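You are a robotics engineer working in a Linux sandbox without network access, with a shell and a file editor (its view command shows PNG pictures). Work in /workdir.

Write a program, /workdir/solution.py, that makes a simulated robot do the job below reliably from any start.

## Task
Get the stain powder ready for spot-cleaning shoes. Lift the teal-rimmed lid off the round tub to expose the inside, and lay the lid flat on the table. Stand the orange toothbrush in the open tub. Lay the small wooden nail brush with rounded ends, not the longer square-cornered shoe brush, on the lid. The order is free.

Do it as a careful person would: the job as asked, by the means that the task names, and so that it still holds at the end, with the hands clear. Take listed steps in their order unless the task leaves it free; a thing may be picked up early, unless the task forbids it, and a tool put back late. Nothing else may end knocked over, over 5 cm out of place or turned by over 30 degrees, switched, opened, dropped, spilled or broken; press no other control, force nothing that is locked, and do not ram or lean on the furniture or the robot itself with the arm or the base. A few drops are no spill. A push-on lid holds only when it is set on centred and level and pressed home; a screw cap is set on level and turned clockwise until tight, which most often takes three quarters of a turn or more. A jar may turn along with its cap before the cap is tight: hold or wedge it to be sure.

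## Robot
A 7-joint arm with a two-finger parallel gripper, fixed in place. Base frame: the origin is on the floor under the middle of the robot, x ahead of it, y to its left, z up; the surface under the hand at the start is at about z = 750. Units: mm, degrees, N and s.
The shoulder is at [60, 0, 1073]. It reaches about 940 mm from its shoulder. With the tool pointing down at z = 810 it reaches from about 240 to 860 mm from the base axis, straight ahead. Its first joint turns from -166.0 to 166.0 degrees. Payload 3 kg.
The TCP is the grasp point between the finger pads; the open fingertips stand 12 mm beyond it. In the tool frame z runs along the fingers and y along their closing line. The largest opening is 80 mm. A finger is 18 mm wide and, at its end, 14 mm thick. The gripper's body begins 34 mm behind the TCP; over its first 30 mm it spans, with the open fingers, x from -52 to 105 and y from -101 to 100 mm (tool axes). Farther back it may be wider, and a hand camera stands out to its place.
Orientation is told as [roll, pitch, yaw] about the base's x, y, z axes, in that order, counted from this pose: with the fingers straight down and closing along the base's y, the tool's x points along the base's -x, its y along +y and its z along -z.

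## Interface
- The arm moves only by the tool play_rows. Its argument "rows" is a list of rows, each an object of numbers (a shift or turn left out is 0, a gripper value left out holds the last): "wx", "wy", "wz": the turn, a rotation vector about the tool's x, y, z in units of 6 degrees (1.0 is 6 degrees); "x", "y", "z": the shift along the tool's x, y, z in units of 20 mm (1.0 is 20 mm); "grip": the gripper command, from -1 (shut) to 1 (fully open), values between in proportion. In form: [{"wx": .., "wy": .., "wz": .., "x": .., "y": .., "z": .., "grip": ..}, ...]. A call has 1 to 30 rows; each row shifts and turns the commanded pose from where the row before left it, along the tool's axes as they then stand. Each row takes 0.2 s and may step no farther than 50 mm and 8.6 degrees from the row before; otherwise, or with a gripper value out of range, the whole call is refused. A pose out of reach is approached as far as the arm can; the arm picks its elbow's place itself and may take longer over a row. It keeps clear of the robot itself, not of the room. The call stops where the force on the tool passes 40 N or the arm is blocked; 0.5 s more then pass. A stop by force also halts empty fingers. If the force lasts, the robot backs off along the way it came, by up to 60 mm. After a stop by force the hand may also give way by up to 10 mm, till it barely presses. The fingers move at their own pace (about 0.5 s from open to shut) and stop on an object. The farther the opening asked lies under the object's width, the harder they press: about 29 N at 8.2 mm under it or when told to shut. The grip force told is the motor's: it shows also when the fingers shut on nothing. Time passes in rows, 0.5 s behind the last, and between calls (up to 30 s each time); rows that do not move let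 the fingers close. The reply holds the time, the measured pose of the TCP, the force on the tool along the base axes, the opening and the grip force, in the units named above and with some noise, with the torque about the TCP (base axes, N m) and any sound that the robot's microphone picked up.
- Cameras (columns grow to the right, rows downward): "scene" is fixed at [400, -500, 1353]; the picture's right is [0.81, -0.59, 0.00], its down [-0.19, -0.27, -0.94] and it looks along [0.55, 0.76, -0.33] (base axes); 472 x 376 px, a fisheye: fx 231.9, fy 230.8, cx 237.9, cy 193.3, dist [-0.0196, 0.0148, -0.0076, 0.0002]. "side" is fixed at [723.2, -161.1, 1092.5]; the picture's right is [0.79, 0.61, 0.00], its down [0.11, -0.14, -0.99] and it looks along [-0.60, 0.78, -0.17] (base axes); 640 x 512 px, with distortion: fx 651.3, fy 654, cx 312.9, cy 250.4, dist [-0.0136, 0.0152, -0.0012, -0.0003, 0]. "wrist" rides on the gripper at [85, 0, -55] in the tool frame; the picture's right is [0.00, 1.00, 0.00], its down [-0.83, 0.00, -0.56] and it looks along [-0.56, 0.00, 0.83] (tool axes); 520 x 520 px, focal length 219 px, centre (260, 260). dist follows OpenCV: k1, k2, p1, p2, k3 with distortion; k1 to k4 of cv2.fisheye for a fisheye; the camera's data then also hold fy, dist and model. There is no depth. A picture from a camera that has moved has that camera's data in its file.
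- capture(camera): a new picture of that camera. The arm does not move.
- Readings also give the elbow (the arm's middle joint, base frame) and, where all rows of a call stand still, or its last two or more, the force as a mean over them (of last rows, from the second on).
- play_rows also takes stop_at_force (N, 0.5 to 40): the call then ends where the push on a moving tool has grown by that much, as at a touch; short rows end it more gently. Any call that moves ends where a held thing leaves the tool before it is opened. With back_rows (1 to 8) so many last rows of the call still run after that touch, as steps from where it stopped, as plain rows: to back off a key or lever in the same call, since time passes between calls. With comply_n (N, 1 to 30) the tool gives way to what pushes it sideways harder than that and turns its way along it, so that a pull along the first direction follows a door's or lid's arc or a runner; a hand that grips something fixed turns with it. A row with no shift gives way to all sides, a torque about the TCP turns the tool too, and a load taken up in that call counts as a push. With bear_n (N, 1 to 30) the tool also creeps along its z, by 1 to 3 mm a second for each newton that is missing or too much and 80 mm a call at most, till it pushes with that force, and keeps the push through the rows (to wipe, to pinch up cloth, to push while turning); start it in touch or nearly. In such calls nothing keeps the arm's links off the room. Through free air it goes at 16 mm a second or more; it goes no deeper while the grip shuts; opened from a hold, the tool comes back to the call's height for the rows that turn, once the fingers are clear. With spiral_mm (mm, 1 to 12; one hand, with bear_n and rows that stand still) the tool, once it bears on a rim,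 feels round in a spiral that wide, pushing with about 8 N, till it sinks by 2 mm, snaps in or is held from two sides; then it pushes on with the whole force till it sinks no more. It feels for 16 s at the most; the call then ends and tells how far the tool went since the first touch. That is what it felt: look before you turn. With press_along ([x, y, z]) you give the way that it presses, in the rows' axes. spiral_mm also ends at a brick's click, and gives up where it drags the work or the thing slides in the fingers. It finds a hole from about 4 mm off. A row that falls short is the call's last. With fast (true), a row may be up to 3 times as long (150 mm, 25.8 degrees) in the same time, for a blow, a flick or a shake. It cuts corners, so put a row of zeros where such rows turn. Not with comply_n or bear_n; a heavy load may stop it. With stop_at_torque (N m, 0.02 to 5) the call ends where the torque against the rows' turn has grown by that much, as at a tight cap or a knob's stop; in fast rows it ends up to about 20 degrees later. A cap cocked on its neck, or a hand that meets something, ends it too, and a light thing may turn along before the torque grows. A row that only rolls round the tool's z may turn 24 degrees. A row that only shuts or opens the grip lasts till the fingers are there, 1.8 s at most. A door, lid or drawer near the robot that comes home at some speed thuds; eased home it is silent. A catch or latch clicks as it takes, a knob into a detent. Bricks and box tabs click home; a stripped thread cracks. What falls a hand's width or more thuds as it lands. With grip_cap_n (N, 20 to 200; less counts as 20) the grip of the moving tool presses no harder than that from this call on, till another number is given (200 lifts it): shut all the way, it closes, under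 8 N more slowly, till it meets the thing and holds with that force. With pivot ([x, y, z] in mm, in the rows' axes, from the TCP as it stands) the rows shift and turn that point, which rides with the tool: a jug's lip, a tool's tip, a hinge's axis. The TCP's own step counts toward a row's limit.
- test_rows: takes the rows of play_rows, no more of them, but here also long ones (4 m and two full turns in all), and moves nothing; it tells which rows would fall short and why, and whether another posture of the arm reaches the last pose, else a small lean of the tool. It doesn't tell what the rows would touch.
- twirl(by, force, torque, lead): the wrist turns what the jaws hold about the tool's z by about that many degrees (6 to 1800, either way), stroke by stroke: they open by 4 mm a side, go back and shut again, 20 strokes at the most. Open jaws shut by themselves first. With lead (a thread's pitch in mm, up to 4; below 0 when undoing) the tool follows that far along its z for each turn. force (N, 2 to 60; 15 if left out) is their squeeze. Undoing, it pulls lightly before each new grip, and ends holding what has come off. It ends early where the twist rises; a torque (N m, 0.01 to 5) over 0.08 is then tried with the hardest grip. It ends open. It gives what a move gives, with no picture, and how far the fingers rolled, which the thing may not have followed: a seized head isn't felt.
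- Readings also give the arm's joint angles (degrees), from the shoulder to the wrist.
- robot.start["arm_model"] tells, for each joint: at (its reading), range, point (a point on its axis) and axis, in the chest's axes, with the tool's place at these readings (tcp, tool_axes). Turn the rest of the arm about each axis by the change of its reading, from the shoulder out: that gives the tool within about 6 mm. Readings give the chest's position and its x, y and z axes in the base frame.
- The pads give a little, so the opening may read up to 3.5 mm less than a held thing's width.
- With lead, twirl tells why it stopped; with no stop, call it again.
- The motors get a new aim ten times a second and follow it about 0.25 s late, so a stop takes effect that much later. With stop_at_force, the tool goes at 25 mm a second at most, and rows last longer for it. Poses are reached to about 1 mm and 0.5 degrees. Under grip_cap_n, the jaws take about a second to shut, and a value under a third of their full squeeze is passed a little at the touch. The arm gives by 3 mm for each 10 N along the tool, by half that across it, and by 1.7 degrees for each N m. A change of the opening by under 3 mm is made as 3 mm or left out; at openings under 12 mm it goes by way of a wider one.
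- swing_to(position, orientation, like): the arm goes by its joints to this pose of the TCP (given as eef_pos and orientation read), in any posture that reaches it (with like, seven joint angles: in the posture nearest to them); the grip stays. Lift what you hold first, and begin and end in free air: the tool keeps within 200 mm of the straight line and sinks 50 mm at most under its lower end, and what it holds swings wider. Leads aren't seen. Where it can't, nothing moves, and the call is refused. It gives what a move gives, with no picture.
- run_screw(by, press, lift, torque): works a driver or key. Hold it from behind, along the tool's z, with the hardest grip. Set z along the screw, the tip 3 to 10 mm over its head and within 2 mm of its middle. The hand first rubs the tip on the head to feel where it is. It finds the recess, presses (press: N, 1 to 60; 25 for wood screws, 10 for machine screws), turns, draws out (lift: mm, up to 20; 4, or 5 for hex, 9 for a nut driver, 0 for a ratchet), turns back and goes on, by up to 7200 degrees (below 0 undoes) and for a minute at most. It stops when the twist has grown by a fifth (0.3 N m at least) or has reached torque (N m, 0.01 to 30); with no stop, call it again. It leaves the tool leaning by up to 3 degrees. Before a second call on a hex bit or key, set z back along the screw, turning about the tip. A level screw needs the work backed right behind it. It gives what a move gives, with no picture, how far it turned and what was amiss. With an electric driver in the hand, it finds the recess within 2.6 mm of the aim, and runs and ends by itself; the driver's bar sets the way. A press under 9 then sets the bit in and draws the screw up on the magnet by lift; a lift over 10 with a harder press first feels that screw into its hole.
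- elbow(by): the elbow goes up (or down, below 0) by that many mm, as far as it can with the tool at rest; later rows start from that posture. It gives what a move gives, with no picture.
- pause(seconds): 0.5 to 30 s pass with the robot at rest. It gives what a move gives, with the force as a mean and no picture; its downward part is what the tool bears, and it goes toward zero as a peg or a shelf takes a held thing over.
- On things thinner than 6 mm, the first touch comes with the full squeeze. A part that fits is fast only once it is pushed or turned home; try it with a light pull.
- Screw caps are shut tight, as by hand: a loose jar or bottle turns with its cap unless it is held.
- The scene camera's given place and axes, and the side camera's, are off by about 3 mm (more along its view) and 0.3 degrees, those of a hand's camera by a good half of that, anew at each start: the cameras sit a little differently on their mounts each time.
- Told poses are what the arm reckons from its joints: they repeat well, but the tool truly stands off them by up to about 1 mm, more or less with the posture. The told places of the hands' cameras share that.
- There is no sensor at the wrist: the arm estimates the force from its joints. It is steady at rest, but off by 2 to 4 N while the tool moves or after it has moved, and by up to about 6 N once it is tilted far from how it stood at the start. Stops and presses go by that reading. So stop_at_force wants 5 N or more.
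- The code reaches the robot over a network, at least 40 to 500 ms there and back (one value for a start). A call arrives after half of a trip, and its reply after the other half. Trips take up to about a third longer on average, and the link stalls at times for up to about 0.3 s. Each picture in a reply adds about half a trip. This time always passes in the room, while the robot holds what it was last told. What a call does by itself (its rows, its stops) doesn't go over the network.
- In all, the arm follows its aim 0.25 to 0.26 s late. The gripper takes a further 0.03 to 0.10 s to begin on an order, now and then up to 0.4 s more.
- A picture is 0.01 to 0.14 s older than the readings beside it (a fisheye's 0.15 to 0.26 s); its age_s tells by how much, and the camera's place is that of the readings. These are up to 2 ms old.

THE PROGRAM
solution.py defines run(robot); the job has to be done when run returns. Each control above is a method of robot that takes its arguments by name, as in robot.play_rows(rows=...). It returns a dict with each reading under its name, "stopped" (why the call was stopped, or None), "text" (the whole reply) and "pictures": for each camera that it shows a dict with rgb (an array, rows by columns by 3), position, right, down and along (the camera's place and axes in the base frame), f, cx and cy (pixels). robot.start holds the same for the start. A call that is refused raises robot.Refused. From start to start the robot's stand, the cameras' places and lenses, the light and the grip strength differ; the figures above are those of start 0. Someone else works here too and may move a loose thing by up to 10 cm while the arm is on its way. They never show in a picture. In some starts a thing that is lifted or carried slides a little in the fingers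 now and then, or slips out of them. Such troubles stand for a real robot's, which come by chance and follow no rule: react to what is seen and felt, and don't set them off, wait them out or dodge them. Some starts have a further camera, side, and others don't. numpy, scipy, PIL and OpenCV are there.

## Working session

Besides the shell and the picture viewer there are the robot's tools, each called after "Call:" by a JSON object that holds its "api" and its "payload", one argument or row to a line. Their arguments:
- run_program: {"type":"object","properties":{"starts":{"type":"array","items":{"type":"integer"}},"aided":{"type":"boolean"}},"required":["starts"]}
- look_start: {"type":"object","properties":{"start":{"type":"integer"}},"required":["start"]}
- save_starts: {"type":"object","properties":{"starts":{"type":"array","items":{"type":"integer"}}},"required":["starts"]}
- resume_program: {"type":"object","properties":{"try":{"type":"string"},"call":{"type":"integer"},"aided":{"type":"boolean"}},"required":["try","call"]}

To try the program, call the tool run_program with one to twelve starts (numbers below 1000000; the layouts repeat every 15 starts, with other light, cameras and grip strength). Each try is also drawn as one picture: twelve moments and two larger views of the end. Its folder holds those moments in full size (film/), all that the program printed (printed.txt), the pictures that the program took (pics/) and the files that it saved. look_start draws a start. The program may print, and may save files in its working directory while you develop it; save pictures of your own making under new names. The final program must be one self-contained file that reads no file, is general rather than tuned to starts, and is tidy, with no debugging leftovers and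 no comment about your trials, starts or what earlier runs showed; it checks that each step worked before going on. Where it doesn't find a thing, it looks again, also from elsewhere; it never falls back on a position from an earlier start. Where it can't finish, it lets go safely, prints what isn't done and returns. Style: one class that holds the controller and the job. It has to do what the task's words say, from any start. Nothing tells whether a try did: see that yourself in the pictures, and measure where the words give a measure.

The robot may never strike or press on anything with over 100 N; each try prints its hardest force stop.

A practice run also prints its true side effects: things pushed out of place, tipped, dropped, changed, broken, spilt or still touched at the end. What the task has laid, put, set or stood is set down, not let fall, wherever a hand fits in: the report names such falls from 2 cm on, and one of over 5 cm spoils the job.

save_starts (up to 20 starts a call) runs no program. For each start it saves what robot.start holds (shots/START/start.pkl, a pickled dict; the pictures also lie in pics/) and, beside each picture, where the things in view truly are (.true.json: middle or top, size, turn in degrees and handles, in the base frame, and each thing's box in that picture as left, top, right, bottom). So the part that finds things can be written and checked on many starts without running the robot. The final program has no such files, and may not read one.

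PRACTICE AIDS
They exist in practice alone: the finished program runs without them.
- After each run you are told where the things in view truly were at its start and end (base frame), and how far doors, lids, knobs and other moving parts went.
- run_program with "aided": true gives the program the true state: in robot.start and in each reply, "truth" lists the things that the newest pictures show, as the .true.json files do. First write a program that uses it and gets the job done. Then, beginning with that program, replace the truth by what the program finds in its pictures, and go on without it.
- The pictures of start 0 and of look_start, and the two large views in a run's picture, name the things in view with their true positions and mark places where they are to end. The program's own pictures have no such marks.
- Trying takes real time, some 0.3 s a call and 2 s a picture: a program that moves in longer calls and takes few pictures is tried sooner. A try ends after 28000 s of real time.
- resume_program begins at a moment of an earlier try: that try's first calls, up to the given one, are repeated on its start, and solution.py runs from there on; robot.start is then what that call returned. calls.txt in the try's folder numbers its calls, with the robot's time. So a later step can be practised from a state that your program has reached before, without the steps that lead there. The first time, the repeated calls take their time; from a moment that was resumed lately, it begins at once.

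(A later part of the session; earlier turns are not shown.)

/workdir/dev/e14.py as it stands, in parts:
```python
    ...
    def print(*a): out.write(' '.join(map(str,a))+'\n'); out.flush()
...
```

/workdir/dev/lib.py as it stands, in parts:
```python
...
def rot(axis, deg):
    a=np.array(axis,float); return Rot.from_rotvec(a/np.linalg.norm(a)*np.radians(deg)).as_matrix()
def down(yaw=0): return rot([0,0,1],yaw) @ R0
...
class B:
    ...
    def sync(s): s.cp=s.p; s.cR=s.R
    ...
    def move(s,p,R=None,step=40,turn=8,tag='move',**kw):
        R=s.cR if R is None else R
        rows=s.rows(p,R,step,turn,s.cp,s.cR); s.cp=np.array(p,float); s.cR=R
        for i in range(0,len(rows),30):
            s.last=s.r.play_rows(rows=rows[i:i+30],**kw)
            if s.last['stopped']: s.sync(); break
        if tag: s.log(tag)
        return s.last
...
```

```bash
cd /workdir; for s in 11 14 15; do echo "== $s"; grep -vE "^(time_s|eef_pos|orient|wrist_|gripper_|finger_|joint|elbow|chest)" runs/024_start$s/log.txt | sed -n '30,200p' | sed -E 's/ q \[.*//' | cut -c1-230; done
```

```text
== 11
up      60.5 [50, 427, 998] w 79.9  tub [126, 571, 813] y3 t0 lid [10, 452, 755] y3 t0 nail [310, 580, 767] y0 t0 tooth [330, 450, 758] y0 t0  
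survey  63.1 [269, 481, 1095] w 79.9  tub [126, 571, 813] y3 t0 lid [10, 452, 755] y3 t0 nail [310, 580, 767] y0 t0 tooth [330, 450, 758] y0 t0  
w60     64.8 [270, 481, 1095] w 60.0  tub [126, 571, 813] y3 t0 lid [10, 452, 755] y3 t0 nail [310, 580, 767] y0 t0 tooth [330, 450, 758] y0 t0  
ntop    66.6 [349, 581, 954] w 60.0  tub [126, 571, 813] y3 t0 lid [10, 452, 755] y3 t0 nail [310, 580, 767] y0 t0 tooth [330, 450, 758] y0 t0  
over    68.9 [309, 581, 947] w 60.0  tub [126, 571, 813] y3 t0 lid [10, 452, 755] y3 t0 nail [310, 580, 767] y0 t0 tooth [330, 450, 758] y0 t0  
above   70.4 [309, 581, 838] w 60.0  tub [126, 571, 813] y3 t0 lid [10, 452, 755] y3 t0 nail [310, 580, 767] y0 t0 tooth [330, 450, 758] y0 t0  
down    72.9 [308, 580, 773] w 60.0  tub [126, 571, 813] y3 t0 lid [10, 452, 755] y3 t0 nail [310, 580, 767] y0 t0 tooth [330, 450, 758] y0 t0  
w0      75.1 [308, 580, 773] w 35.8  tub [126, 571, 813] y3 t0 lid [10, 452, 755] y3 t0 nail [310, 580, 767] y0 t0 tooth [330, 450, 758] y0 t0  
lift    76.5 [308, 580, 802] w 35.8  tub [126, 571, 813] y3 t0 lid [10, 452, 755] y3 t0 nail [310, 580, 797] y0 t0 tooth [330, 450, 758] y0 t0  
up      78.9 [309, 581, 927] w 0.0  tub [126, 571, 813] y3 t0 lid [10, 452, 755] y3 t0 nail [307, 578, 768] y-1 t4 tooth [330, 450, 758] y0 t0 stopped in row 5: the held thing left the tool; th ['heard: thud']
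heard: thud
stopped in row 5: the held thing left the tool; the commanded pose is now the measured one
rise    82.4 [308, 580, 1049] w 79.9  tub [126, 571, 813] y3 t0 lid [10, 452, 755] y3 t0 nail [307, 576, 767] y-1 t0 tooth [330, 450, 758] y0 t0  
        83.8 [308, 580, 1049] w 79.9  tub [126, 571, 813] y3 t0 lid [10, 452, 755] y3 t0 nail [307, 576, 767] y-1 t0 tooth [330, 450, 758] y0 t0  
survey  85.6 [270, 479, 1096] w 79.9  tub [126, 571, 813] y3 t0 lid [10, 452, 755] y3 t0 nail [307, 576, 767] y-1 t0 tooth [330, 450, 758] y0 t0  
w60     87.3 [270, 479, 1097] w 60.0  tub [126, 571, 813] y3 t0 lid [10, 452, 755] y3 t0 nail [307, 576, 767] y-1 t0 tooth [330, 450, 758] y0 t0  
ntop    89.1 [346, 576, 957] w 60.0  tub [126, 571, 813] y3 t0 lid [10, 452, 755] y3 t0 nail [307, 576, 767] y-1 t0 tooth [330, 450, 758] y0 t0  
over    91.7 [306, 575, 949] w 60.0  tub [126, 571, 813] y3 t0 lid [10, 452, 755] y3 t0 nail [307, 576, 767] y-1 t0 tooth [330, 450, 758] y0 t0  
above   93.2 [307, 576, 839] w 60.0  tub [126, 571, 813] y3 t0 lid [10, 452, 755] y3 t0 nail [307, 576, 767] y-1 t0 tooth [330, 450, 758] y0 t0  
down    95.7 [307, 575, 774] w 60.0  tub [126, 571, 813] y3 t0 lid [10, 452, 755] y3 t0 nail [307, 576, 767] y-1 t0 tooth [330, 450, 758] y0 t0  
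w0      97.9 [307, 575, 774] w 35.8  tub [126, 571, 813] y3 t0 lid [10, 452, 755] y3 t0 nail [307, 576, 767] y-1 t0 tooth [330, 450, 758] y0 t0  
lift    99.3 [307, 575, 804] w 35.8  tub [126, 571, 813] y3 t0 lid [10, 452, 755] y3 t0 nail [307, 575, 797] y-1 t0 tooth [330, 450, 758] y0 t0  
up      101.6 [307, 575, 930] w 35.8  tub [126, 571, 813] y3 t0 lid [10, 452, 755] y3 t0 nail [307, 576, 922] y-1 t0 tooth [330, 450, 758] y0 t0  
carry   105.0 [9, 451, 930] w 35.8  tub [126, 571, 813] y3 t0 lid [10, 452, 755] y3 t0 nail [10, 451, 922] y0 t0 tooth [330, 450, 758] y0 t0  
above   106.8 [9, 451, 829] w 35.8  tub [126, 571, 813] y3 t0 lid [10, 452, 755] y3 t0 nail [10, 451, 822] y0 t0 tooth [330, 450, 758] y0 t0  
near    108.8 [10, 451, 795] w 35.8  tub [126, 571, 813] y3 t0 lid [10, 452, 755] y3 t0 nail [10, 451, 787] y0 t0 tooth [330, 450, 758] y0 t0  
touch   111.0 [9, 452, 784] w 35.8  tub [126, 571, 813] y3 t0 lid [10, 452, 755] y3 t0 nail [10, 452, 776] y0 t0 tooth [330, 450, 758] y0 t0 stopped in row 5: the force on the tool changed by 
w60     112.2 [9, 452, 784] w 59.8  tub [126, 571, 813] y3 t0 lid [10, 452, 755] y3 t0 nail [10, 452, 776] y0 t0 tooth [330, 450, 758] y0 t0  
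up      114.6 [9, 451, 983] w 59.8  tub [126, 571, 813] y3 t0 lid [10, 452, 755] y3 t0 nail [10, 452, 776] y0 t0 tooth [330, 450, 758] y0 t0  
survey  117.2 [270, 479, 1096] w 59.8  tub [126, 571, 813] y3 t0 lid [10, 452, 755] y3 t0 nail [10, 452, 776] y0 t0 tooth [330, 450, 758] y0 t0  
w40     118.9 [270, 479, 1096] w 39.6  tub [126, 571, 813] y3 t0 lid [10, 452, 755] y3 t0 nail [10, 452, 776] y0 t0 tooth [330, 450, 758] y0 t0  
ttop    120.7 [370, 450, 956] w 39.6  tub [126, 571, 813] y3 t0 lid [10, 452, 755] y3 t0 nail [10, 452, 776] y0 t0 tooth [330, 450, 758] y0 t0  
over    123.1 [262, 450, 957] w 39.6  tub [126, 571, 813] y3 t0 lid [10, 452, 755] y3 t0 nail [10, 452, 776] y0 t0 tooth [330, 450, 758] y0 t0  
above   124.8 [263, 449, 827] w 39.6  tub [126, 571, 813] y3 t0 lid [10, 452, 755] y3 t0 nail [10, 452, 776] y0 t0 tooth [330, 450, 758] y0 t0  
down    127.1 [262, 450, 767] w 39.6  tub [126, 571, 813] y3 t0 lid [10, 452, 755] y3 t0 nail [10, 452, 776] y0 t0 tooth [330, 450, 758] y0 t0  
table   129.3 [262, 451, 762] w 39.6  tub [126, 571, 813] y3 t0 lid [10, 452, 755] y3 t0 nail [10, 452, 776] y0 t0 tooth [330, 450, 758] y0 t0 stopped in row 4: the force on the tool changed by 
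w0      130.6 [262, 451, 762] w 13.9  tub [126, 571, 813] y3 t0 lid [10, 452, 755] y3 t0 nail [10, 452, 776] y0 t0 tooth [330, 450, 759] y0 t5  
lift    132.0 [263, 449, 792] w 13.9  tub [126, 571, 813] y3 t0 lid [10, 452, 755] y3 t0 nail [10, 452, 776] y0 t0 tooth [330, 449, 788] y0 t5  
up      134.9 [263, 450, 982] w 13.9  tub [126, 571, 813] y3 t0 lid [10, 452, 755] y3 t0 nail [10, 452, 776] y0 t0 tooth [331, 449, 979] y0 t5  
over    138.1 [88, 592, 1054] w 13.9  tub [126, 571, 813] y3 t0 lid [10, 452, 755] y3 t0 nail [10, 452, 776] y0 t0 tooth [97, 586, 988] y-33 t78  
in      141.6 [87, 593, 929] w 13.9  tub [126, 571, 813] y3 t0 lid [10, 452, 755] y3 t0 nail [10, 452, 776] y0 t0 tooth [97, 587, 863] y-32 t78  
touch   144.8 [87, 593, 916] w 13.7  tub [126, 571, 813] y3 t0 lid [10, 452, 755] y3 t0 nail [10, 452, 776] y0 t0 tooth [97, 587, 848] y-32 t78 stopped in row 9: the force on the tool changed by 
ease    145.8 [88, 592, 917] w 13.7  tub [126, 571, 813] y3 t0 lid [10, 452, 755] y3 t0 nail [10, 452, 776] y0 t0 tooth [98, 586, 849] y-32 t78  
w19     147.0 [88, 592, 917] w 18.7  tub [126, 571, 813] y3 t0 lid [10, 452, 755] y3 t0 nail [10, 452, 776] y0 t0 tooth [97, 587, 848] y-32 t78  
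w60     148.7 [88, 592, 917] w 60.0  tub [126, 571, 813] y3 t0 lid [10, 452, 755] y3 t0 nail [10, 452, 776] y0 t0 tooth [97, 587, 848] y-32 t78  
back    150.8 [147, 557, 932] w 60.0  tub [126, 571, 813] y3 t0 lid [10, 452, 755] y3 t0 nail [10, 452, 776] y0 t0 tooth [97, 587, 848] y-32 t78  
up      154.3 [148, 557, 1031] w 60.0  tub [126, 571, 813] y3 t0 lid [10, 452, 755] y3 t0 nail [10, 452, 776] y0 t0 tooth [97, 587, 848] y-32 t78  
survey  156.3 [270, 480, 1097] w 60.0  tub [126, 571, 813] y3 t0 lid [10, 452, 755] y3 t0 nail [10, 452, 776] y0 t0 tooth [97, 587, 848] y-32 t78  
== 14
up      54.9 [51, 425, 998] w 79.8  tub [127, 571, 813] y3 t0 lid [6, 450, 755] y4 t0 nail [310, 580, 767] y0 t0 tooth [330, 450, 758] y0 t0  
survey  57.5 [267, 480, 1098] w 79.8  tub [127, 571, 813] y3 t0 lid [6, 450, 755] y4 t0 nail [310, 580, 767] y0 t0 tooth [330, 450, 758] y0 t0  
w60     59.0 [267, 480, 1097] w 59.8  tub [127, 571, 813] y3 t0 lid [6, 450, 755] y4 t0 nail [310, 580, 767] y0 t0 tooth [330, 450, 758] y0 t0  
ntop    60.8 [348, 580, 958] w 59.8  tub [127, 571, 813] y3 t0 lid [6, 450, 755] y4 t0 nail [310, 580, 767] y0 t0 tooth [330, 450, 758] y0 t0  
over    62.9 [309, 580, 950] w 59.8  tub [127, 571, 813] y3 t0 lid [6, 450, 755] y4 t0 nail [310, 580, 767] y0 t0 tooth [330, 450, 758] y0 t0  
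above   64.3 [309, 580, 840] w 59.8  tub [127, 571, 813] y3 t0 lid [6, 450, 755] y4 t0 nail [302, 628, 767] y0 t0 tooth [330, 450, 758] y0 t0  
above   65.8 [300, 635, 840] w 59.8  tub [127, 571, 813] y3 t0 lid [6, 450, 755] y4 t0 nail [301, 635, 767] y0 t0 tooth [330, 450, 758] y0 t0  
down    68.1 [300, 635, 776] w 59.8  tub [127, 571, 813] y3 t0 lid [6, 450, 755] y4 t0 nail [301, 635, 767] y0 t0 tooth [330, 450, 758] y0 t0  
w0      69.8 [300, 635, 775] w 35.4  tub [127, 571, 813] y3 t0 lid [6, 450, 755] y4 t0 nail [301, 635, 767] y0 t0 tooth [330, 450, 758] y0 t0  
lift    71.1 [300, 635, 805] w 35.4  tub [127, 571, 813] y3 t0 lid [6, 450, 755] y4 t0 nail [300, 635, 796] y0 t0 tooth [330, 450, 758] y0 t0  
up      73.2 [299, 635, 930] w 35.4  tub [127, 571, 813] y3 t0 lid [6, 450, 755] y4 t0 nail [300, 636, 922] y0 t0 tooth [330, 450, 758] y0 t0  
carry   76.8 [4, 451, 930] w 35.4  tub [127, 571, 813] y3 t0 lid [6, 450, 755] y4 t0 nail [4, 451, 921] y0 t0 tooth [330, 450, 758] y0 t0  
above   78.6 [4, 450, 829] w 35.4  tub [127, 571, 813] y3 t0 lid [6, 450, 755] y4 t0 nail [5, 451, 820] y0 t0 tooth [330, 450, 758] y0 t0  
near    80.3 [5, 450, 794] w 35.4  tub [127, 571, 813] y3 t0 lid [6, 450, 755] y4 t0 nail [5, 451, 786] y0 t0 tooth [330, 450, 758] y0 t0  
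touch   82.3 [4, 451, 785] w 35.4  tub [127, 571, 813] y3 t0 lid [6, 450, 755] y4 t0 nail [5, 452, 776] y0 t0 tooth [330, 450, 758] y0 t0 stopped in row 5: the force on the tool changed by 
w60     83.5 [4, 451, 785] w 60.4  tub [127, 571, 813] y3 t0 lid [6, 450, 755] y4 t0 nail [5, 452, 776] y0 t0 tooth [330, 450, 758] y0 t0  
up      85.8 [4, 450, 984] w 60.4  tub [127, 571, 813] y3 t0 lid [6, 450, 755] y4 t0 nail [5, 452, 776] y0 t0 tooth [330, 450, 758] y0 t0  
survey  88.2 [269, 479, 1097] w 60.4  tub [127, 571, 813] y3 t0 lid [6, 450, 755] y4 t0 nail [5, 452, 776] y0 t0 tooth [330, 450, 758] y0 t0  
w40     89.7 [269, 479, 1097] w 40.4  tub [127, 571, 813] y3 t0 lid [6, 450, 755] y4 t0 nail [5, 452, 776] y0 t0 tooth [330, 450, 758] y0 t0  
ttop    91.4 [370, 449, 957] w 40.4  tub [127, 571, 813] y3 t0 lid [6, 450, 755] y4 t0 nail [5, 452, 776] y0 t0 tooth [330, 450, 758] y0 t0  
over    93.7 [263, 449, 958] w 40.4  tub [127, 571, 813] y3 t0 lid [6, 450, 755] y4 t0 nail [5, 452, 776] y0 t0 tooth [330, 450, 758] y0 t0  
above   95.4 [263, 448, 828] w 40.4  tub [127, 571, 813] y3 t0 lid [6, 450, 755] y4 t0 nail [5, 452, 776] y0 t0 tooth [330, 450, 758] y0 t0  
down    97.5 [263, 448, 768] w 40.4  tub [127, 571, 813] y3 t0 lid [6, 450, 755] y4 t0 nail [5, 452, 776] y0 t0 tooth [330, 450, 758] y0 t0  
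table   99.7 [263, 448, 762] w 40.4  tub [127, 571, 813] y3 t0 lid [6, 450, 755] y4 t0 nail [5, 452, 776] y0 t0 tooth [330, 450, 758] y0 t0 stopped in row 4: the force on the tool changed by 
w0      100.8 [263, 448, 762] w 13.6  tub [127, 571, 813] y3 t0 lid [6, 450, 755] y4 t0 nail [5, 452, 776] y0 t0 tooth [330, 449, 758] y1 t1  
lift    102.2 [263, 448, 792] w 13.6  tub [127, 571, 813] y3 t0 lid [6, 450, 755] y4 t0 nail [5, 452, 776] y0 t0 tooth [330, 449, 788] y0 t1  
up      104.9 [262, 448, 982] w 13.6  tub [127, 571, 813] y3 t0 lid [6, 450, 755] y4 t0 nail [5, 452, 776] y0 t0 tooth [329, 448, 979] y0 t1  
over    108.0 [87, 592, 1054] w 13.6  tub [127, 571, 813] y3 t0 lid [6, 450, 755] y4 t0 nail [5, 452, 776] y0 t0 tooth [97, 588, 988] y-27 t78  
in      111.2 [86, 592, 929] w 13.6  tub [127, 571, 813] y3 t0 lid [6, 450, 755] y4 t0 nail [5, 452, 776] y0 t0 tooth [96, 588, 863] y-27 t78  
touch   114.4 [87, 591, 913] w 13.6  tub [127, 571, 813] y3 t0 lid [6, 450, 755] y4 t0 nail [5, 452, 776] y0 t0 tooth [97, 587, 848] y-28 t77 stopped in row 10: the force on the tool changed b 
ease    115.3 [86, 592, 915] w 13.6  tub [126, 572, 813] y3 t0 lid [6, 450, 755] y4 t0 nail [5, 452, 776] y0 t0 tooth [96, 587, 849] y-29 t77  
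w19     116.8 [86, 592, 914] w 18.4  tub [126, 572, 813] y3 t0 lid [6, 450, 755] y4 t0 nail [5, 452, 776] y0 t0 tooth [96, 587, 848] y-28 t77  
w60     118.5 [86, 592, 914] w 60.0  tub [126, 572, 813] y3 t0 lid [6, 450, 755] y4 t0 nail [5, 452, 776] y0 t0 tooth [96, 587, 848] y-28 t77  
back    120.4 [146, 557, 929] w 60.0  tub [126, 572, 813] y3 t0 lid [6, 450, 755] y4 t0 nail [5, 452, 776] y0 t0 tooth [96, 587, 848] y-28 t77  
up      123.7 [146, 558, 1028] w 60.0  tub [126, 572, 813] y3 t0 lid [6, 450, 755] y4 t0 nail [5, 452, 776] y0 t0 tooth [96, 587, 848] y-28 t77  
survey  125.4 [268, 480, 1096] w 60.0  tub [126, 572, 813] y3 t0 lid [6, 450, 755] y4 t0 nail [5, 452, 776] y0 t0 tooth [96, 587, 848] y-28 t77  
== 15
up      59.9 [101, 426, 999] w 80.0  tub [177, 571, 813] y4 t0 lid [55, 453, 755] y3 t0 nail [360, 580, 767] y0 t0 tooth [380, 450, 758] y0 t0  
survey  62.6 [268, 480, 1097] w 80.0  tub [177, 571, 813] y4 t0 lid [55, 453, 755] y3 t0 nail [360, 580, 767] y0 t0 tooth [380, 450, 758] y0 t0  
w60     64.5 [268, 480, 1097] w 60.0  tub [177, 571, 813] y4 t0 lid [55, 453, 755] y3 t0 nail [360, 580, 767] y0 t0 tooth [380, 450, 758] y0 t0  
ntop    66.6 [398, 580, 958] w 60.0  tub [177, 571, 813] y4 t0 lid [55, 453, 755] y3 t0 nail [360, 580, 767] y0 t0 tooth [380, 450, 758] y0 t0  
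over    69.0 [359, 580, 949] w 60.0  tub [177, 571, 813] y4 t0 lid [55, 453, 755] y3 t0 nail [360, 580, 767] y0 t0 tooth [380, 450, 758] y0 t0  
above   70.5 [358, 580, 840] w 60.0  tub [177, 571, 813] y4 t0 lid [55, 453, 755] y3 t0 nail [377, 540, 767] y-5 t0 tooth [380, 450, 758] y0 t0  
above   72.6 [391, 506, 840] w 60.0  tub [177, 571, 813] y4 t0 lid [55, 453, 755] y3 t0 nail [398, 494, 767] y-6 t0 tooth [380, 450, 758] y0 t0  
above   74.2 [396, 494, 840] w 60.0  tub [177, 571, 813] y4 t0 lid [55, 453, 755] y3 t0 nail [398, 494, 767] y-6 t0 tooth [380, 450, 758] y0 t0  
down    76.9 [397, 494, 775] w 60.0  tub [177, 571, 813] y4 t0 lid [55, 453, 755] y3 t0 nail [398, 494, 767] y-6 t0 tooth [380, 450, 758] y0 t0  
w0      79.2 [397, 494, 775] w 35.5  tub [177, 571, 813] y4 t0 lid [55, 453, 755] y3 t0 nail [397, 493, 767] y-6 t0 tooth [380, 450, 758] y0 t0  
lift    80.8 [397, 494, 805] w 35.5  tub [177, 571, 813] y4 t0 lid [55, 453, 755] y3 t0 nail [398, 494, 797] y-6 t0 tooth [380, 450, 758] y0 t0  
up      83.2 [397, 493, 930] w 35.5  tub [177, 571, 813] y4 t0 lid [55, 453, 755] y3 t0 nail [397, 493, 922] y-6 t0 tooth [380, 450, 758] y0 t0  
carry   86.9 [53, 451, 930] w 35.5  tub [177, 571, 813] y4 t0 lid [55, 453, 755] y3 t0 nail [55, 451, 922] y0 t0 tooth [380, 450, 758] y0 t0  
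above   88.8 [54, 452, 829] w 35.5  tub [177, 571, 813] y4 t0 lid [55, 453, 755] y3 t0 nail [55, 452, 822] y0 t0 tooth [380, 450, 758] y0 t0  
near    90.9 [53, 452, 794] w 35.5  tub [177, 571, 813] y4 t0 lid [55, 453, 755] y3 t0 nail [55, 452, 786] y0 t0 tooth [380, 450, 758] y0 t0  
touch   93.0 [54, 452, 784] w 35.5  tub [177, 571, 813] y4 t0 lid [55, 453, 755] y3 t0 nail [56, 452, 776] y0 t0 tooth [380, 450, 758] y0 t0 stopped in row 5: the force on the tool changed by 
w60     94.3 [54, 452, 784] w 59.5  tub [177, 571, 813] y4 t0 lid [55, 453, 755] y3 t0 nail [56, 452, 776] y0 t0 tooth [380, 450, 758] y0 t0  
up      96.9 [54, 451, 984] w 59.5  tub [177, 571, 813] y4 t0 lid [55, 453, 755] y3 t0 nail [56, 452, 776] y0 t0 tooth [380, 450, 758] y0 t0  
survey  99.1 [269, 479, 1096] w 59.5  tub [177, 571, 813] y4 t0 lid [55, 453, 755] y3 t0 nail [56, 452, 776] y0 t0 tooth [380, 450, 758] y0 t0  
w40     101.0 [269, 479, 1096] w 39.5  tub [177, 571, 813] y4 t0 lid [55, 453, 755] y3 t0 nail [56, 452, 776] y0 t0 tooth [380, 450, 758] y0 t0  
ttop    103.0 [419, 449, 955] w 39.5  tub [177, 571, 813] y4 t0 lid [55, 453, 755] y3 t0 nail [56, 452, 776] y0 t0 tooth [380, 450, 758] y0 t0  
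over    105.5 [312, 449, 956] w 39.5  tub [177, 571, 813] y4 t0 lid [55, 453, 755] y3 t0 nail [56, 452, 776] y0 t0 tooth [380, 450, 758] y0 t0  
above   107.9 [311, 450, 826] w 39.5  tub [177, 571, 813] y4 t0 lid [55, 453, 755] y3 t0 nail [56, 452, 776] y0 t0 tooth [380, 450, 758] y0 t0  
down    110.5 [312, 450, 767] w 39.5  tub [177, 571, 813] y4 t0 lid [55, 453, 755] y3 t0 nail [56, 452, 776] y0 t0 tooth [380, 450, 758] y0 t0  
table   112.8 [312, 451, 763] w 39.5  tub [177, 571, 813] y4 t0 lid [55, 453, 755] y3 t0 nail [56, 452, 776] y0 t0 tooth [380, 450, 758] y0 t0 stopped in row 4: the force on the tool changed by 
w0      114.0 [312, 451, 763] w 13.6  tub [177, 571, 813] y4 t0 lid [55, 453, 755] y3 t0 nail [56, 452, 776] y0 t0 tooth [380, 450, 759] y0 t4  
lift    115.5 [311, 450, 793] w 13.6  tub [177, 571, 813] y4 t0 lid [55, 453, 755] y3 t0 nail [56, 452, 776] y0 t0 tooth [380, 449, 789] y0 t4  
up      117.5 [311, 450, 861] w 0.0  tub [177, 571, 813] y4 t0 lid [55, 453, 755] y3 t0 nail [56, 452, 776] y0 t0 tooth [385, 451, 758] y0 t0 stopped in row 3: the held thing left the tool; th 
stopped in row 3: the held thing left the tool; the commanded pose is now the measured one
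rise    122.2 [312, 448, 1049] w 80.0  tub [177, 571, 813] y4 t0 lid [55, 453, 755] y3 t0 nail [56, 452, 776] y0 t0 tooth [385, 451, 758] y0 t0  
        123.7 [312, 448, 1049] w 80.0  tub [177, 571, 813] y4 t0 lid [55, 453, 755] y3 t0 nail [56, 452, 776] y0 t0 tooth [385, 451, 758] y0 t0  
survey  125.6 [269, 479, 1097] w 80.0  tub [177, 571, 813] y4 t0 lid [55, 453, 755] y3 t0 nail [56, 452, 776] y0 t0 tooth [385, 451, 758] y0 t0  
w40     127.5 [270, 478, 1097] w 40.0  tub [177, 571, 813] y4 t0 lid [55, 453, 755] y3 t0 nail [56, 452, 776] y0 t0 tooth [385, 451, 758] y0 t0  
ttop    129.6 [425, 450, 956] w 40.0  tub [177, 571, 813] y4 t0 lid [55, 453, 755] y3 t0 nail [56, 452, 776] y0 t0 tooth [385, 451, 758] y0 t0  
over    132.0 [318, 450, 957] w 40.0  tub [177, 571, 813] y4 t0 lid [55, 453, 755] y3 t0 nail [56, 452, 776] y0 t0 tooth [385, 451, 758] y0 t0  
above   133.7 [318, 450, 828] w 40.0  tub [177, 571, 813] y4 t0 lid [55, 453, 755] y3 t0 nail [56, 452, 776] y0 t0 tooth [385, 451, 758] y0 t0  
down    136.1 [318, 450, 767] w 40.0  tub [177, 571, 813] y4 t0 lid [55, 453, 755] y3 t0 nail [56, 452, 776] y0 t0 tooth [385, 451, 758] y0 t0  
table   138.5 [318, 450, 763] w 39.8  tub [177, 571, 813] y4 t0 lid [55, 453, 755] y3 t0 nail [56, 452, 776] y0 t0 tooth [385, 451, 758] y0 t0 stopped in row 4: the force on the tool changed by 
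w0      139.8 [318, 450, 763] w 13.6  tub [177, 571, 813] y4 t0 lid [55, 453, 755] y3 t0 nail [56, 452, 776] y0 t0 tooth [385, 450, 759] y0 t4  
lift    141.2 [317, 450, 793] w 13.6  tub [177, 571, 813] y4 t0 lid [55, 453, 755] y3 t0 nail [56, 452, 776] y0 t0 tooth [384, 449, 788] y0 t4  
up      144.2 [318, 449, 983] w 13.6  tub [177, 571, 813] y4 t0 lid [55, 453, 755] y3 t0 nail [56, 452, 776] y0 t0 tooth [385, 450, 979] y0 t4  
over    147.3 [138, 592, 1056] w 13.4  tub [177, 571, 813] y4 t0 lid [55, 453, 755] y3 t0 nail [56, 452, 776] y0 t0 tooth [147, 587, 989] y-30 t78  
in      150.9 [138, 592, 930] w 13.4  tub [177, 571, 813] y4 t0 lid [55, 453, 755] y3 t0 nail [56, 452, 776] y0 t0 tooth [147, 588, 864] y-30 t78  
touch   154.5 [138, 592, 915] w 13.4  tub [177, 571, 813] y3 t0 lid [55, 453, 755] y3 t0 nail [56, 452, 776] y0 t0 tooth [147, 587, 848] y-31 t78 stopped in row 11: the force on the tool changed b 
ease    155.5 [137, 591, 916] w 13.4  tub [177, 571, 813] y3 t0 lid [55, 453, 755] y3 t0 nail [56, 452, 776] y0 t0 tooth [146, 587, 849] y-31 t78  
w19     157.1 [137, 592, 916] w 18.6  tub [177, 571, 813] y3 t0 lid [55, 453, 755] y3 t0 nail [56, 452, 776] y0 t0 tooth [147, 587, 848] y-31 t78  
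w60     158.9 [137, 592, 916] w 60.3  tub [177, 571, 813] y3 t0 lid [55, 453, 755] y3 t0 nail [56, 452, 776] y0 t0 tooth [147, 587, 848] y-31 t78  
back    160.9 [197, 558, 929] w 60.3  tub [177, 571, 813] y3 t0 lid [55, 453, 755] y3 t0 nail [56, 452, 776] y0 t0 tooth [147, 587, 848] y-31 t78  
up      164.5 [197, 558, 1031] w 60.3  tub [177, 571, 813] y3 t0 lid [55, 453, 755] y3 t0 nail [56, 452, 776] y0 t0 tooth [147, 587, 848] y-31 t78  
survey  166.5 [269, 479, 1097] w 60.3  tub [177, 571, 813] y3 t0 lid [55, 453, 755] y3 t0 nail [56, 452, 776] y0 t0 tooth [147, 587, 848] y-31 t78  
```

```bash
cd /workdir; cat dev/mont.py dev/geo.py; ls runs/024_start8; python dev/mont.py /tmp/m.png 3 runs/024_start8/my_00_survey_wrist.png runs/024_start8/my_01_lid_wrist.png runs/024_start8/my_02_near_wrist.png runs/024_start8/my_04_loose_wrist.png runs/024_start7/my_04_loose_wrist.png runs/024_start8/my_08_survey_wrist.png; for s in $(seq 0 14); do python - <<EOF
import pickle
d=pickle.load(open('shots/$s/start.pkl','rb'))
print($s,d['eef_pos'],d['orientation'],d['joint angles'],d['elbow'],list(d['pictures']))
EOF
done
```

```text
import sys,cv2,numpy as np
out=sys.argv[1]; n=int(sys.argv[2]); fs=sys.argv[3:]
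ims=[]
for f in fs:
    im=cv2.imread(f); im=cv2.resize(im,(520,520)) if im.shape[:2]!=(520,520) else im
    cv2.putText(im,f.split('/')[-1][:28],(5,510),0,0.6,(0,0,255),2); ims.append(im)
while len(ims)%n: ims.append(ims[0]*0)
cv2.imwrite(out,np.vstack([np.hstack(ims[i:i+n]) for i in range(0,len(ims),n)]))
import numpy as np, pickle, cv2
np.set_printoptions(precision=1, suppress=True, linewidth=160)
def ray(pic,u,v):
    d=pic['along']+pic['right']*(u-pic['cx'])/pic['f']+pic['down']*(v-pic['cy'])/pic['f']
    return d
def hit(pic,u,v,z):
    d=ray(pic,u,v); return pic['position']+d*(z-pic['position'][2])/d[2]
def proj(pic,P):
    q=np.asarray(P,float)-pic['position']
    return np.stack([q@pic['right']/(q@pic['along'])*pic['f']+pic['cx'],q@pic['down']/(q@pic['along'])*pic['f']+pic['cy']],-1)
calls.txt
film
film.png
log.txt
my_00_survey_wrist.pkl
my_00_survey_wrist.png
my_01_lid_wrist.pkl
my_01_lid_wrist.png
my_02_near_wrist.pkl
my_02_near_wrist.png
my_03_in_wrist.pkl
my_03_in_wrist.png
my_04_loose_wrist.pkl
my_04_loose_wrist.png
my_05_pinch_wrist.pkl
my_05_pinch_wrist.png
my_06_deep_wrist.pkl
my_06_deep_wrist.png
my_07_lean_wrist.pkl
my_07_lean_wrist.png
my_08_survey_wrist.pkl
my_08_survey_wrist.png
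my_09_ntop_wrist.pkl
my_09_ntop_wrist.png
my_10_nabove_wrist.pkl
my_10_nabove_wrist.png
my_11_ndown_wrist.pkl
my_11_ndown_wrist.png
my_12_nheld_wrist.pkl
my_12_nheld_wrist.png
my_13_nover_wrist.pkl
my_13_nover_wrist.png
my_14_survey_wrist.pkl
my_14_survey_wrist.png
my_15_ttop_wrist.pkl
my_15_ttop_wrist.png
my_16_tabove_wrist.pkl
my_16_tabove_wrist.png
my_17_tdown_wrist.pkl
my_17_tdown_wrist.png
my_18_theld_wrist.pkl
my_18_theld_wrist.png
my_19_tover_wrist.pkl
my_19_tover_wrist.png
my_20_tin_wrist.pkl
my_20_tin_wrist.png
my_21_tback_wrist.pkl
my_21_tback_wrist.png
my_22_survey_wrist.pkl
my_22_survey_wrist.png
pics
printed.txt
solution.py
0 [195.2, 391.6, 1100.9] [0.1, 0.0, 0.0] [70.4, -24.7, 0.5, 139.6, 0.3, 65.0, 70.7] [40.1, -53.9, 1394.9] ['scene', 'wrist', 'side']
1 [51.5, 470.6, 1192.1] [0.0, 0.0, -0.1] [56.8, -19.3, 29.5, 118.4, 9.5, 78.6, 83.0] [6.1, -8.1, 1395.1] ['scene', 'wrist', 'side']
2 [48.7, 422.9, 1118.6] [-0.1, 0.0, 0.0] [62.8, -26.4, 25.4, 135.8, 11.7, 68.9, 81.5] [-4.8, -49.1, 1389.1] ['scene', 'wrist', 'side']
3 [236.2, 410.5, 1110.0] [0.0, 0.0, 0.0] [66.2, -19.2, 0.5, 133.3, 0.2, 65.9, 66.7] [49.0, -23.1, 1398.9] ['scene', 'wrist', 'side']
4 [294.9, 335.2, 1194.6] [0.0, 0.1, -0.2] [51.4, -27.3, 2.9, 127.9, 1.5, 79.4, 53.9] [11.9, -53.1, 1392.0] ['scene', 'wrist', 'side']
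5 [-162.7, 371.6, 1196.2] [0.1, 0.1, 0.0] [56.7, -39.4, 47.9, 122.5, 28.3, 86.6, 95.5] [-78.0, -98.0, 1352.1] ['scene', 'wrist', 'side']
6 [328.9, 183.8, 1191.8] [0.2, 0.1, -0.1] [26.6, -42.8, 5.4, 139.2, 3.9, 83.5, 30.3] [-82.2, -62.1, 1361.1] ['scene', 'wrist', 'side']
7 [468.0, 177.4, 1195.9] [0.0, 0.0, 0.0] [21.4, -20.9, 1.8, 122.3, 0.6, 78.7, 22.9] [26.1, -10.8, 1398.1] ['scene', 'wrist', 'side']
8 [-177.6, 484.3, 1103.8] [-0.1, 0.0, 0.0] [68.1, -4.0, 47.0, 116.8, 3.2, 66.1, 113.7] [17.1, 54.0, 1391.9] ['scene', 'wrist', 'side']
9 [-72.1, 389.8, 1190.7] [0.1, 0.0, -0.1] [89.6, -28.1, 15.5, 128.1, 7.3, 79.1, 102.0] [37.0, -78.0, 1389.0] ['scene', 'wrist', 'side']
10 [-29.6, 460.8, 1182.2] [0.0, 0.0, 0.0] [48.6, -24.5, 44.0, 119.6, 17.1, 79.0, 86.6] [-34.0, -19.9, 1385.0] ['scene', 'wrist', 'side']
11 [83.0, 455.1, 1148.3] [0.0, 0.0, 0.0] [65.4, -19.8, 19.1, 127.0, 6.7, 71.9, 81.4] [20.9, -19.0, 1397.0] ['scene', 'wrist', 'side']
12 [-174.6, 372.1, 1195.8] [0.0, 0.0, 0.0] [57.5, -38.0, 48.9, 121.5, 27.6, 86.2, 97.6] [-74.0, -95.1, 1355.9] ['scene', 'wrist', 'side']
13 [-78.6, 469.9, 1111.7] [-0.1, 0.0, -0.1] [56.6, -17.0, 45.9, 125.2, 13.2, 67.5, 96.2] [-9.9, 1.0, 1391.9] ['scene', 'wrist', 'side']
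14 [101.2, 400.3, 1095.3] [0.0, 0.0, 0.0] [74.2, -26.9, 9.0, 142.0, 4.5, 64.8, 80.3] [27.9, -64.1, 1391.9] ['scene', 'wrist', 'side']
```

View /tmp/m.png

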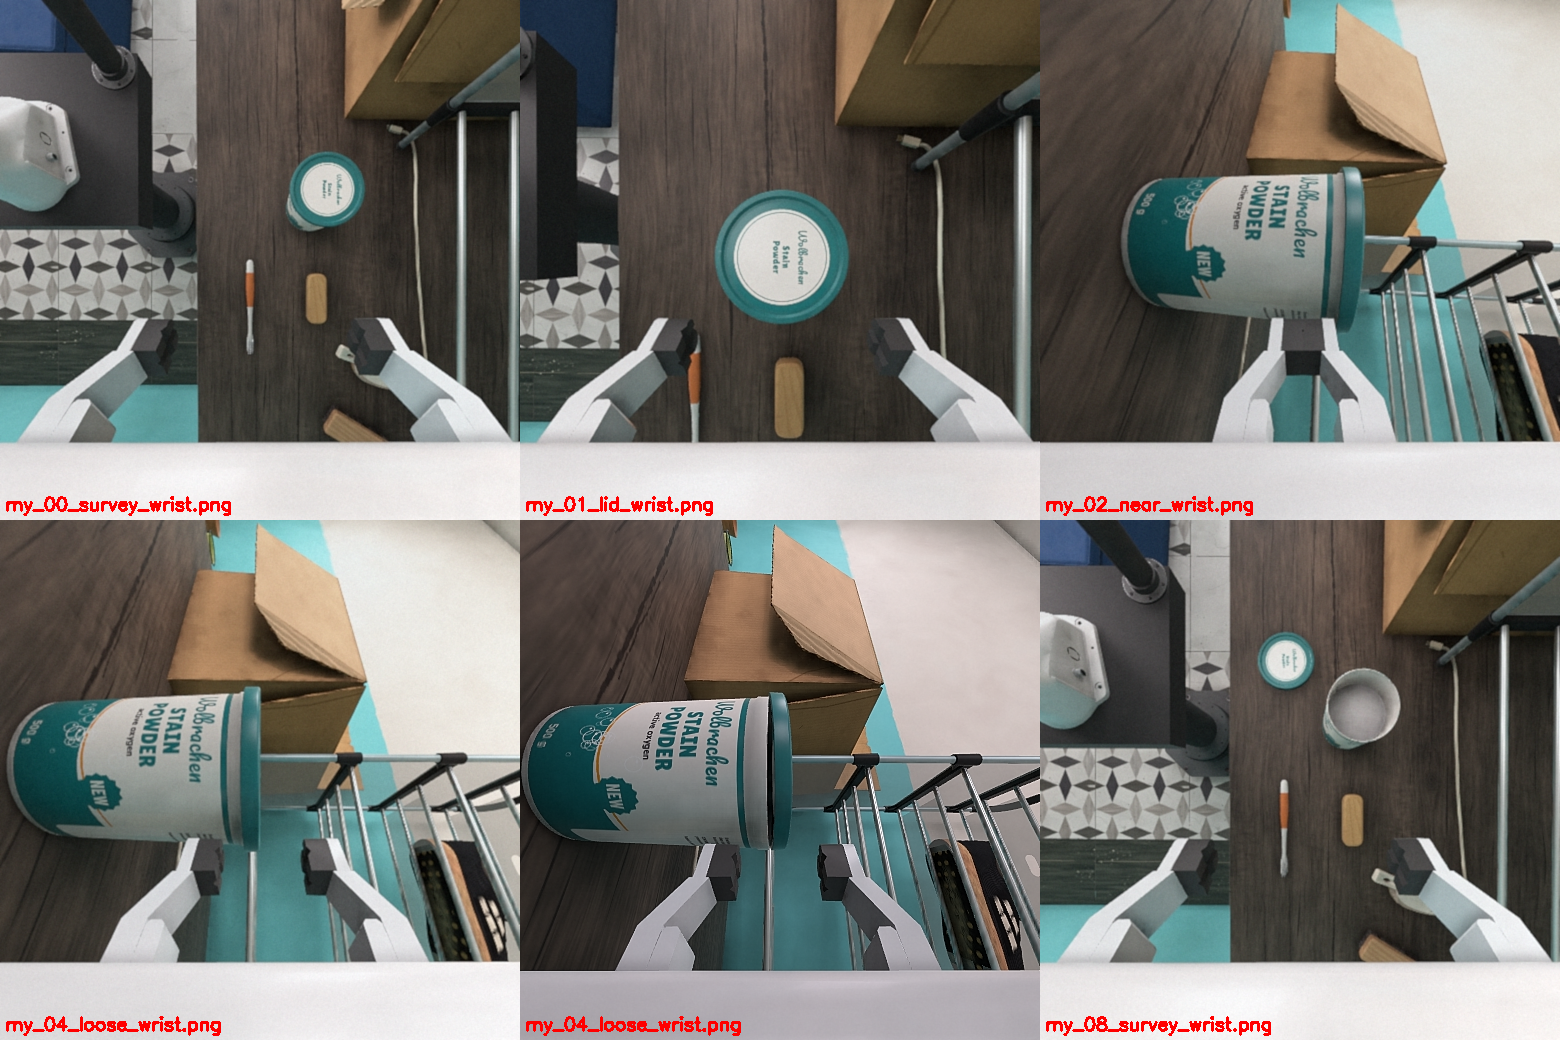

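```bash
cd /workdir; cat > dev/e18.py <<'EOF'
def run(robot):
    b=B(robot)
    out=open('log.txt','w')
    def log(*a): out.write(' '.join(map(str,a))+'\n'); out.flush()
    R=down(0)@rot([0,1,0],34)
    def test(tag,way):
        rows=[]; p,Ra=b.p,b.R
        for q,Rq in way:
            rows+=b.rows(q,Rq,4000,720,p,Ra); p,Ra=np.array(q,float),Rq
        r=robot.test_rows(rows=rows); log(tag,{k:v for k,v in r.items() if k not in('truth','pictures')})
    p=b.p
    test('direct',[([270,470,1110],R)])
    test('translate',[([270,470,1110],b.R)])
    test('translate high',[([270,470,p[2]],b.R)])
    test('out first',[([p[0],500,p[2]],b.R),([270,470,1110],b.R)])
    test('out first2',[([p[0],470,1130],b.R),([270,470,1110],b.R),([270,470,1110],R)])
    def st(tag):
        l=b.last; log(tag,l['time_s'],l['eef_pos'],l['orientation'],l['joint angles'],l['elbow'],l['stopped'],[x for x in l['text'].split('\n') if 'short' in x or 'row' in x])
    b.move([p[0]+30,480,1170],b.R,tag=None); st('out'); b.sync()
    b.move([270,470,1110],down(0),tag=None); st('across'); b.sync()
    b.move([270,470,1110],R,tag=None); st('tilt'); b.sync()
EOF
cat dev/lib.py dev/e18.py > solution.py
```

```text
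(no output)
```

Call:
{"api": "run_program", "payload": {
  "starts": [5,12],
  "aided": true
}}

```text
start 5: the program ran to its end; ended at 6 s after 8 calls; force stops 0; side effects: none; picture: runs/025_start5/film.png
truly, at the start (base frame, mm): stain powder tub middle [130.0, 570.0, 813.0], turned 0.0 degrees; toothbrush middle [330.0, 450.0, 758.0], turned 0.0 degrees; nail brush middle [310.0, 580.0, 767.0], turned 0.0 degrees; lid middle [130.0, 570.0, 874.0], turned 0.0 degrees; front box flap middle [-235.0, 630.0, 954.0], turned to 0.1 degrees (shut -245.0, open 0.0)
truly, at the end (base frame, mm): stain powder tub middle [130.0, 570.0, 813.0], turned 0.0 degrees; toothbrush middle [330.0, 450.0, 758.0], turned 0.0 degrees; nail brush middle [310.0, 580.0, 767.0], turned 0.0 degrees; lid middle [130.0, 570.0, 874.0], turned 0.0 degrees; front box flap middle [-235.0, 630.0, 954.0], turned to 0.1 degrees (shut -245.0, open 0.0); tan sandal middle [-123.0, 809.0, 971.0], turned 71.0 degrees; right box flap middle [-46.0, 844.0, 955.0], turned to 0.1 degrees (shut -255.0, open 0.0); navy deck shoe middle [-163.0, 780.0, 870.0], turned 87.0 degrees
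truly, parts that move: front box flap turns from -245 (shut) to 0 (open) degrees: 0.1 at the start, 0.1 to 0.1 on the way, 0.1 at the end; right box flap turns from -255 (shut) to 0 (open) degrees: 0.1 at the start, 0.1 to 0.1 on the way, 0.1 at the end

start 12: the program ran to its end; ended at 5 s after 8 calls; force stops 0; side effects: none; picture: runs/025_start12/film.png
truly, at the start (base frame, mm): stain powder tub middle [130.0, 570.0, 813.0], turned 0.0 degrees; toothbrush middle [330.0, 450.0, 758.0], turned 0.0 degrees; nail brush middle [310.0, 580.0, 767.0], turned 0.0 degrees; lid middle [130.0, 570.0, 874.0], turned 0.0 degrees; front box flap middle [-235.0, 630.0, 954.0], turned to 0.1 degrees (shut -245.0, open 0.0)
truly, at the end (base frame, mm): stain powder tub middle [130.0, 570.0, 813.0], turned 0.0 degrees; toothbrush middle [330.0, 450.0, 758.0], turned 0.0 degrees; nail brush middle [310.0, 580.0, 767.0], turned 0.0 degrees; lid middle [130.0, 570.0, 874.0], turned 0.0 degrees; front box flap middle [-235.0, 630.0, 954.0], turned to 0.1 degrees (shut -245.0, open 0.0); right box flap middle [-46.0, 844.0, 955.0], turned to 0.1 degrees (shut -255.0, open 0.0)
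truly, parts that move: front box flap turns from -245 (shut) to 0 (open) degrees: 0.1 at the start, 0.1 to 0.1 on the way, 0.1 at the end; right box flap turns from -255 (shut) to 0 (open) degrees: 0.1 at the start, 0.1 to 0.1 on the way, 0.1 at the end
```

```bash
cd /workdir; cat runs/025_start5/log.txt; cat runs/025_start12/log.txt; cat dev/kin.py
```

```text
direct {'stopped': None, 'text': "would fall short: row 1 (row 1: the arm would meet the robot's body; short by 384.0 mm and 29.0 degrees; another posture of the arm reaches the last pose)", 'would fall short': "row 1 (row 1: the arm would meet the robot's body; short by 384.0 mm and 29.0 degrees; another posture of the arm reaches the last pose)"}
translate {'stopped': None, 'text': "would fall short: row 1 (row 1: the arm would meet the robot's body; short by 350.0 mm and 0.0 degrees; another posture of the arm reaches the last pose)", 'would fall short': "row 1 (row 1: the arm would meet the robot's body; short by 350.0 mm and 0.0 degrees; another posture of the arm reaches the last pose)"}
translate high {'stopped': None, 'text': "would fall short: row 1 (row 1: the arm would meet the robot's body; short by 356.0 mm and 0.0 degrees; another posture of the arm reaches the last pose)", 'would fall short': "row 1 (row 1: the arm would meet the robot's body; short by 356.0 mm and 0.0 degrees; another posture of the arm reaches the last pose)"}
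out first {'stopped': None, 'text': "would fall short: row 2 (row 2: the arm would meet the robot's body; short by 342.0 mm and 0.0 degrees; another posture of the arm reaches the last pose)", 'would fall short': "row 2 (row 2: the arm would meet the robot's body; short by 342.0 mm and 0.0 degrees; another posture of the arm reaches the last pose)"}
out first2 {'stopped': None, 'text': "would fall short: row 2, 3 (row 2: the arm would meet the robot's body; short by 287.0 mm and 0.0 degrees; another posture of the arm reaches the last pose)", 'would fall short': "row 2, 3 (row 2: the arm would meet the robot's body; short by 287.0 mm and 0.0 degrees; another posture of the arm reaches the last pose)"}
out 3.4 [-132.5, 480.2, 1170.0] [-0.1, 0.1, 0.1] [5.9, -69.1, 62.4, 107.5, 60.4, 107.9, 68.4] [-228.0, 44.2, 1221.1] None []
across 5.1 [-40.7, 477.8, 1156.4] [0.2, 0.2, 0.1] [-6.6, -82.4, 56.0, 113.7, 67.5, 117.0, 51.8] [-237.0, 103.0, 1160.9] None ["out of reach, approached as far as the arm can: row 3 (row 3: the arm would meet the robot's body; short by 19.0 mm and 0.0 degrees)"]
tilt 6.1 [-41.1, 477.7, 1156.4] [0.1, 0.1, 0.0] [-6.6, -82.3, 56.0, 113.6, 67.4, 116.9, 52.0] [-237.0, 103.0, 1160.9] None ["out of reach, approached as far as the arm can: row 1 (row 1: the arm would meet the robot's body; short by 39.0 mm and 4.0 degrees)"]
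direct {'stopped': None, 'text': "would fall short: row 1 (row 1: the arm would meet the robot's body; short by 382.0 mm and 28.0 degrees; another posture of the arm reaches the last pose)", 'would fall short': "row 1 (row 1: the arm would meet the robot's body; short by 382.0 mm and 28.0 degrees; another posture of the arm reaches the last pose)"}
translate {'stopped': None, 'text': "would fall short: row 1 (row 1: the arm would meet the robot's body; short by 347.0 mm and 0.0 degrees; another posture of the arm reaches the last pose)", 'would fall short': "row 1 (row 1: the arm would meet the robot's body; short by 347.0 mm and 0.0 degrees; another posture of the arm reaches the last pose)"}
translate high {'stopped': None, 'text': "would fall short: row 1 (row 1: the arm would meet the robot's body; short by 353.0 mm and 0.0 degrees; another posture of the arm reaches the last pose)", 'would fall short': "row 1 (row 1: the arm would meet the robot's body; short by 353.0 mm and 0.0 degrees; another posture of the arm reaches the last pose)"}
out first {'stopped': None, 'text': "would fall short: row 2 (row 2: the arm would meet the robot's body; short by 340.0 mm and 0.0 degrees; another posture of the arm reaches the last pose)", 'would fall short': "row 2 (row 2: the arm would meet the robot's body; short by 340.0 mm and 0.0 degrees; another posture of the arm reaches the last pose)"}
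out first2 {'stopped': None, 'text': "would fall short: row 2, 3 (row 2: the arm would meet the robot's body; short by 289.0 mm and 0.0 degrees; another posture of the arm reaches the last pose)", 'would fall short': "row 2, 3 (row 2: the arm would meet the robot's body; short by 289.0 mm and 0.0 degrees; another posture of the arm reaches the last pose)"}
out 2.5 [-145.0, 479.8, 1169.2] [-0.3, 0.0, 0.1] [8.0, -66.2, 64.1, 106.9, 58.5, 105.7, 71.1] [-222.1, 34.9, 1232.9] None []
across 4.0 [-38.9, 477.6, 1155.4] [0.0, 0.1, 0.1] [-7.0, -82.8, 55.9, 113.8, 67.7, 117.3, 51.5] [-237.1, 104.9, 1158.9] None ["out of reach, approached as far as the arm can: row 3 (row 3: the arm would meet the robot's body; short by 7.0 mm and 0.0 degrees)"]
tilt 4.8 [-37.8, 477.2, 1155.2] [0.0, 0.0, 0.0] [-7.0, -82.7, 55.9, 113.9, 67.5, 117.2, 51.5] [-237.1, 104.9, 1158.9] None ["out of reach, approached as far as the arm can: row 1 (row 1: the arm would meet the robot's body; short by 38.0 mm and 4.0 degrees)"]
import sys; sys.path.insert(0,'/workdir/dev')
from lib import *
class Arm:
    def __init__(s,start):
        m=start['arm_model']; s.q0=np.array(m['at']); s.lim=np.array(m['range'])
        C=np.array(start['chest axes']).T; c=np.array(start['chest position'])
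        s.pt=np.array(m['point'])@C.T+c; s.ax=np.array(m['axis'])@C.T; s.ax/=np.linalg.norm(s.ax,axis=1)[:,None]
        s.tcp=C@np.array(m['tcp'])+c; s.R=Rot.from_matrix(C@np.array(m['tool_axes']).T).as_matrix()
    def fk(s,q):
        R=np.eye(3); t=np.zeros(3); pts=[]; axs=[]
        Rs=Rot.from_rotvec(s.ax*np.radians(q-s.q0)[:,None]).as_matrix()
        for i in range(7):
            pts.append(R@s.pt[i]+t); axs.append(R@s.ax[i])
            t=t+R@(s.pt[i]-Rs[i]@s.pt[i]); R=R@Rs[i]
        return R@s.tcp+t,R@s.R,np.array(pts),np.array(axs)
    def ik(s,p,R,q,it=60,margin=3,center=0.0):
        q=np.array(q,float)
        for _ in range(it):
            P,Q,pts,axs=s.fk(q)
            e=np.r_[(p-P)/300,Rot.from_matrix(R@Q.T).as_rotvec()]
            J=np.vstack([np.cross(axs,P-pts).T/300,axs.T])
            Ji=J.T@np.linalg.inv(J@J.T+1e-3*np.eye(6))
            dq=np.degrees(Ji@e)
            if center:
                d=np.minimum(q-s.lim[:,0],s.lim[:,1]-q); sg=np.where(q-s.lim[:,0]<s.lim[:,1]-q,1,-1)
                dq+= (np.eye(7)-Ji@J)@(sg*center*np.exp(-d/20))
            elif np.linalg.norm(e)<1e-3: break
            dq*=min(1,20/np.abs(dq).max())
            q=np.clip(q+dq,s.lim[:,0]+margin,s.lim[:,1]-margin)
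        return q,np.linalg.norm(e)
def side(az,pitch,cam=1):
    # tool z along azimuth az, pitched down; cam=+1: tool y up
    z=np.array([np.cos(np.radians(az))*np.cos(np.radians(pitch)),np.sin(np.radians(az))*np.cos(np.radians(pitch)),-np.sin(np.radians(pitch))])
    up=np.array([np.cos(np.radians(az))*np.sin(np.radians(pitch)),np.sin(np.radians(az))*np.sin(np.radians(pitch)),np.cos(np.radians(pitch))])
    return frame(z,up*cam)
```

```bash
cd /workdir; ls runs/025_start5 runs/025_start5/film; python - <<'EOF'
import cv2,glob
im=cv2.imread('runs/025_start5/film.png'); print(im.shape)
EOF
cat runs/024_start5/printed.txt | tail -5
```

```text
runs/025_start5:
calls.txt
film
film.png
log.txt
pics
printed.txt
solution.py

runs/025_start5/film:
00_0s.png
01_0s.png
02_0s.png
03_5s.png
04_5s.png
05_5s.png
06_5s.png
07_5s.png
08_5s.png
09_6s.png
10_6s.png
11_6s.png
(1000, 1280, 3)
           ~~~~~~~~~~~~^^
Refused: it found no way there; nothing moved
```

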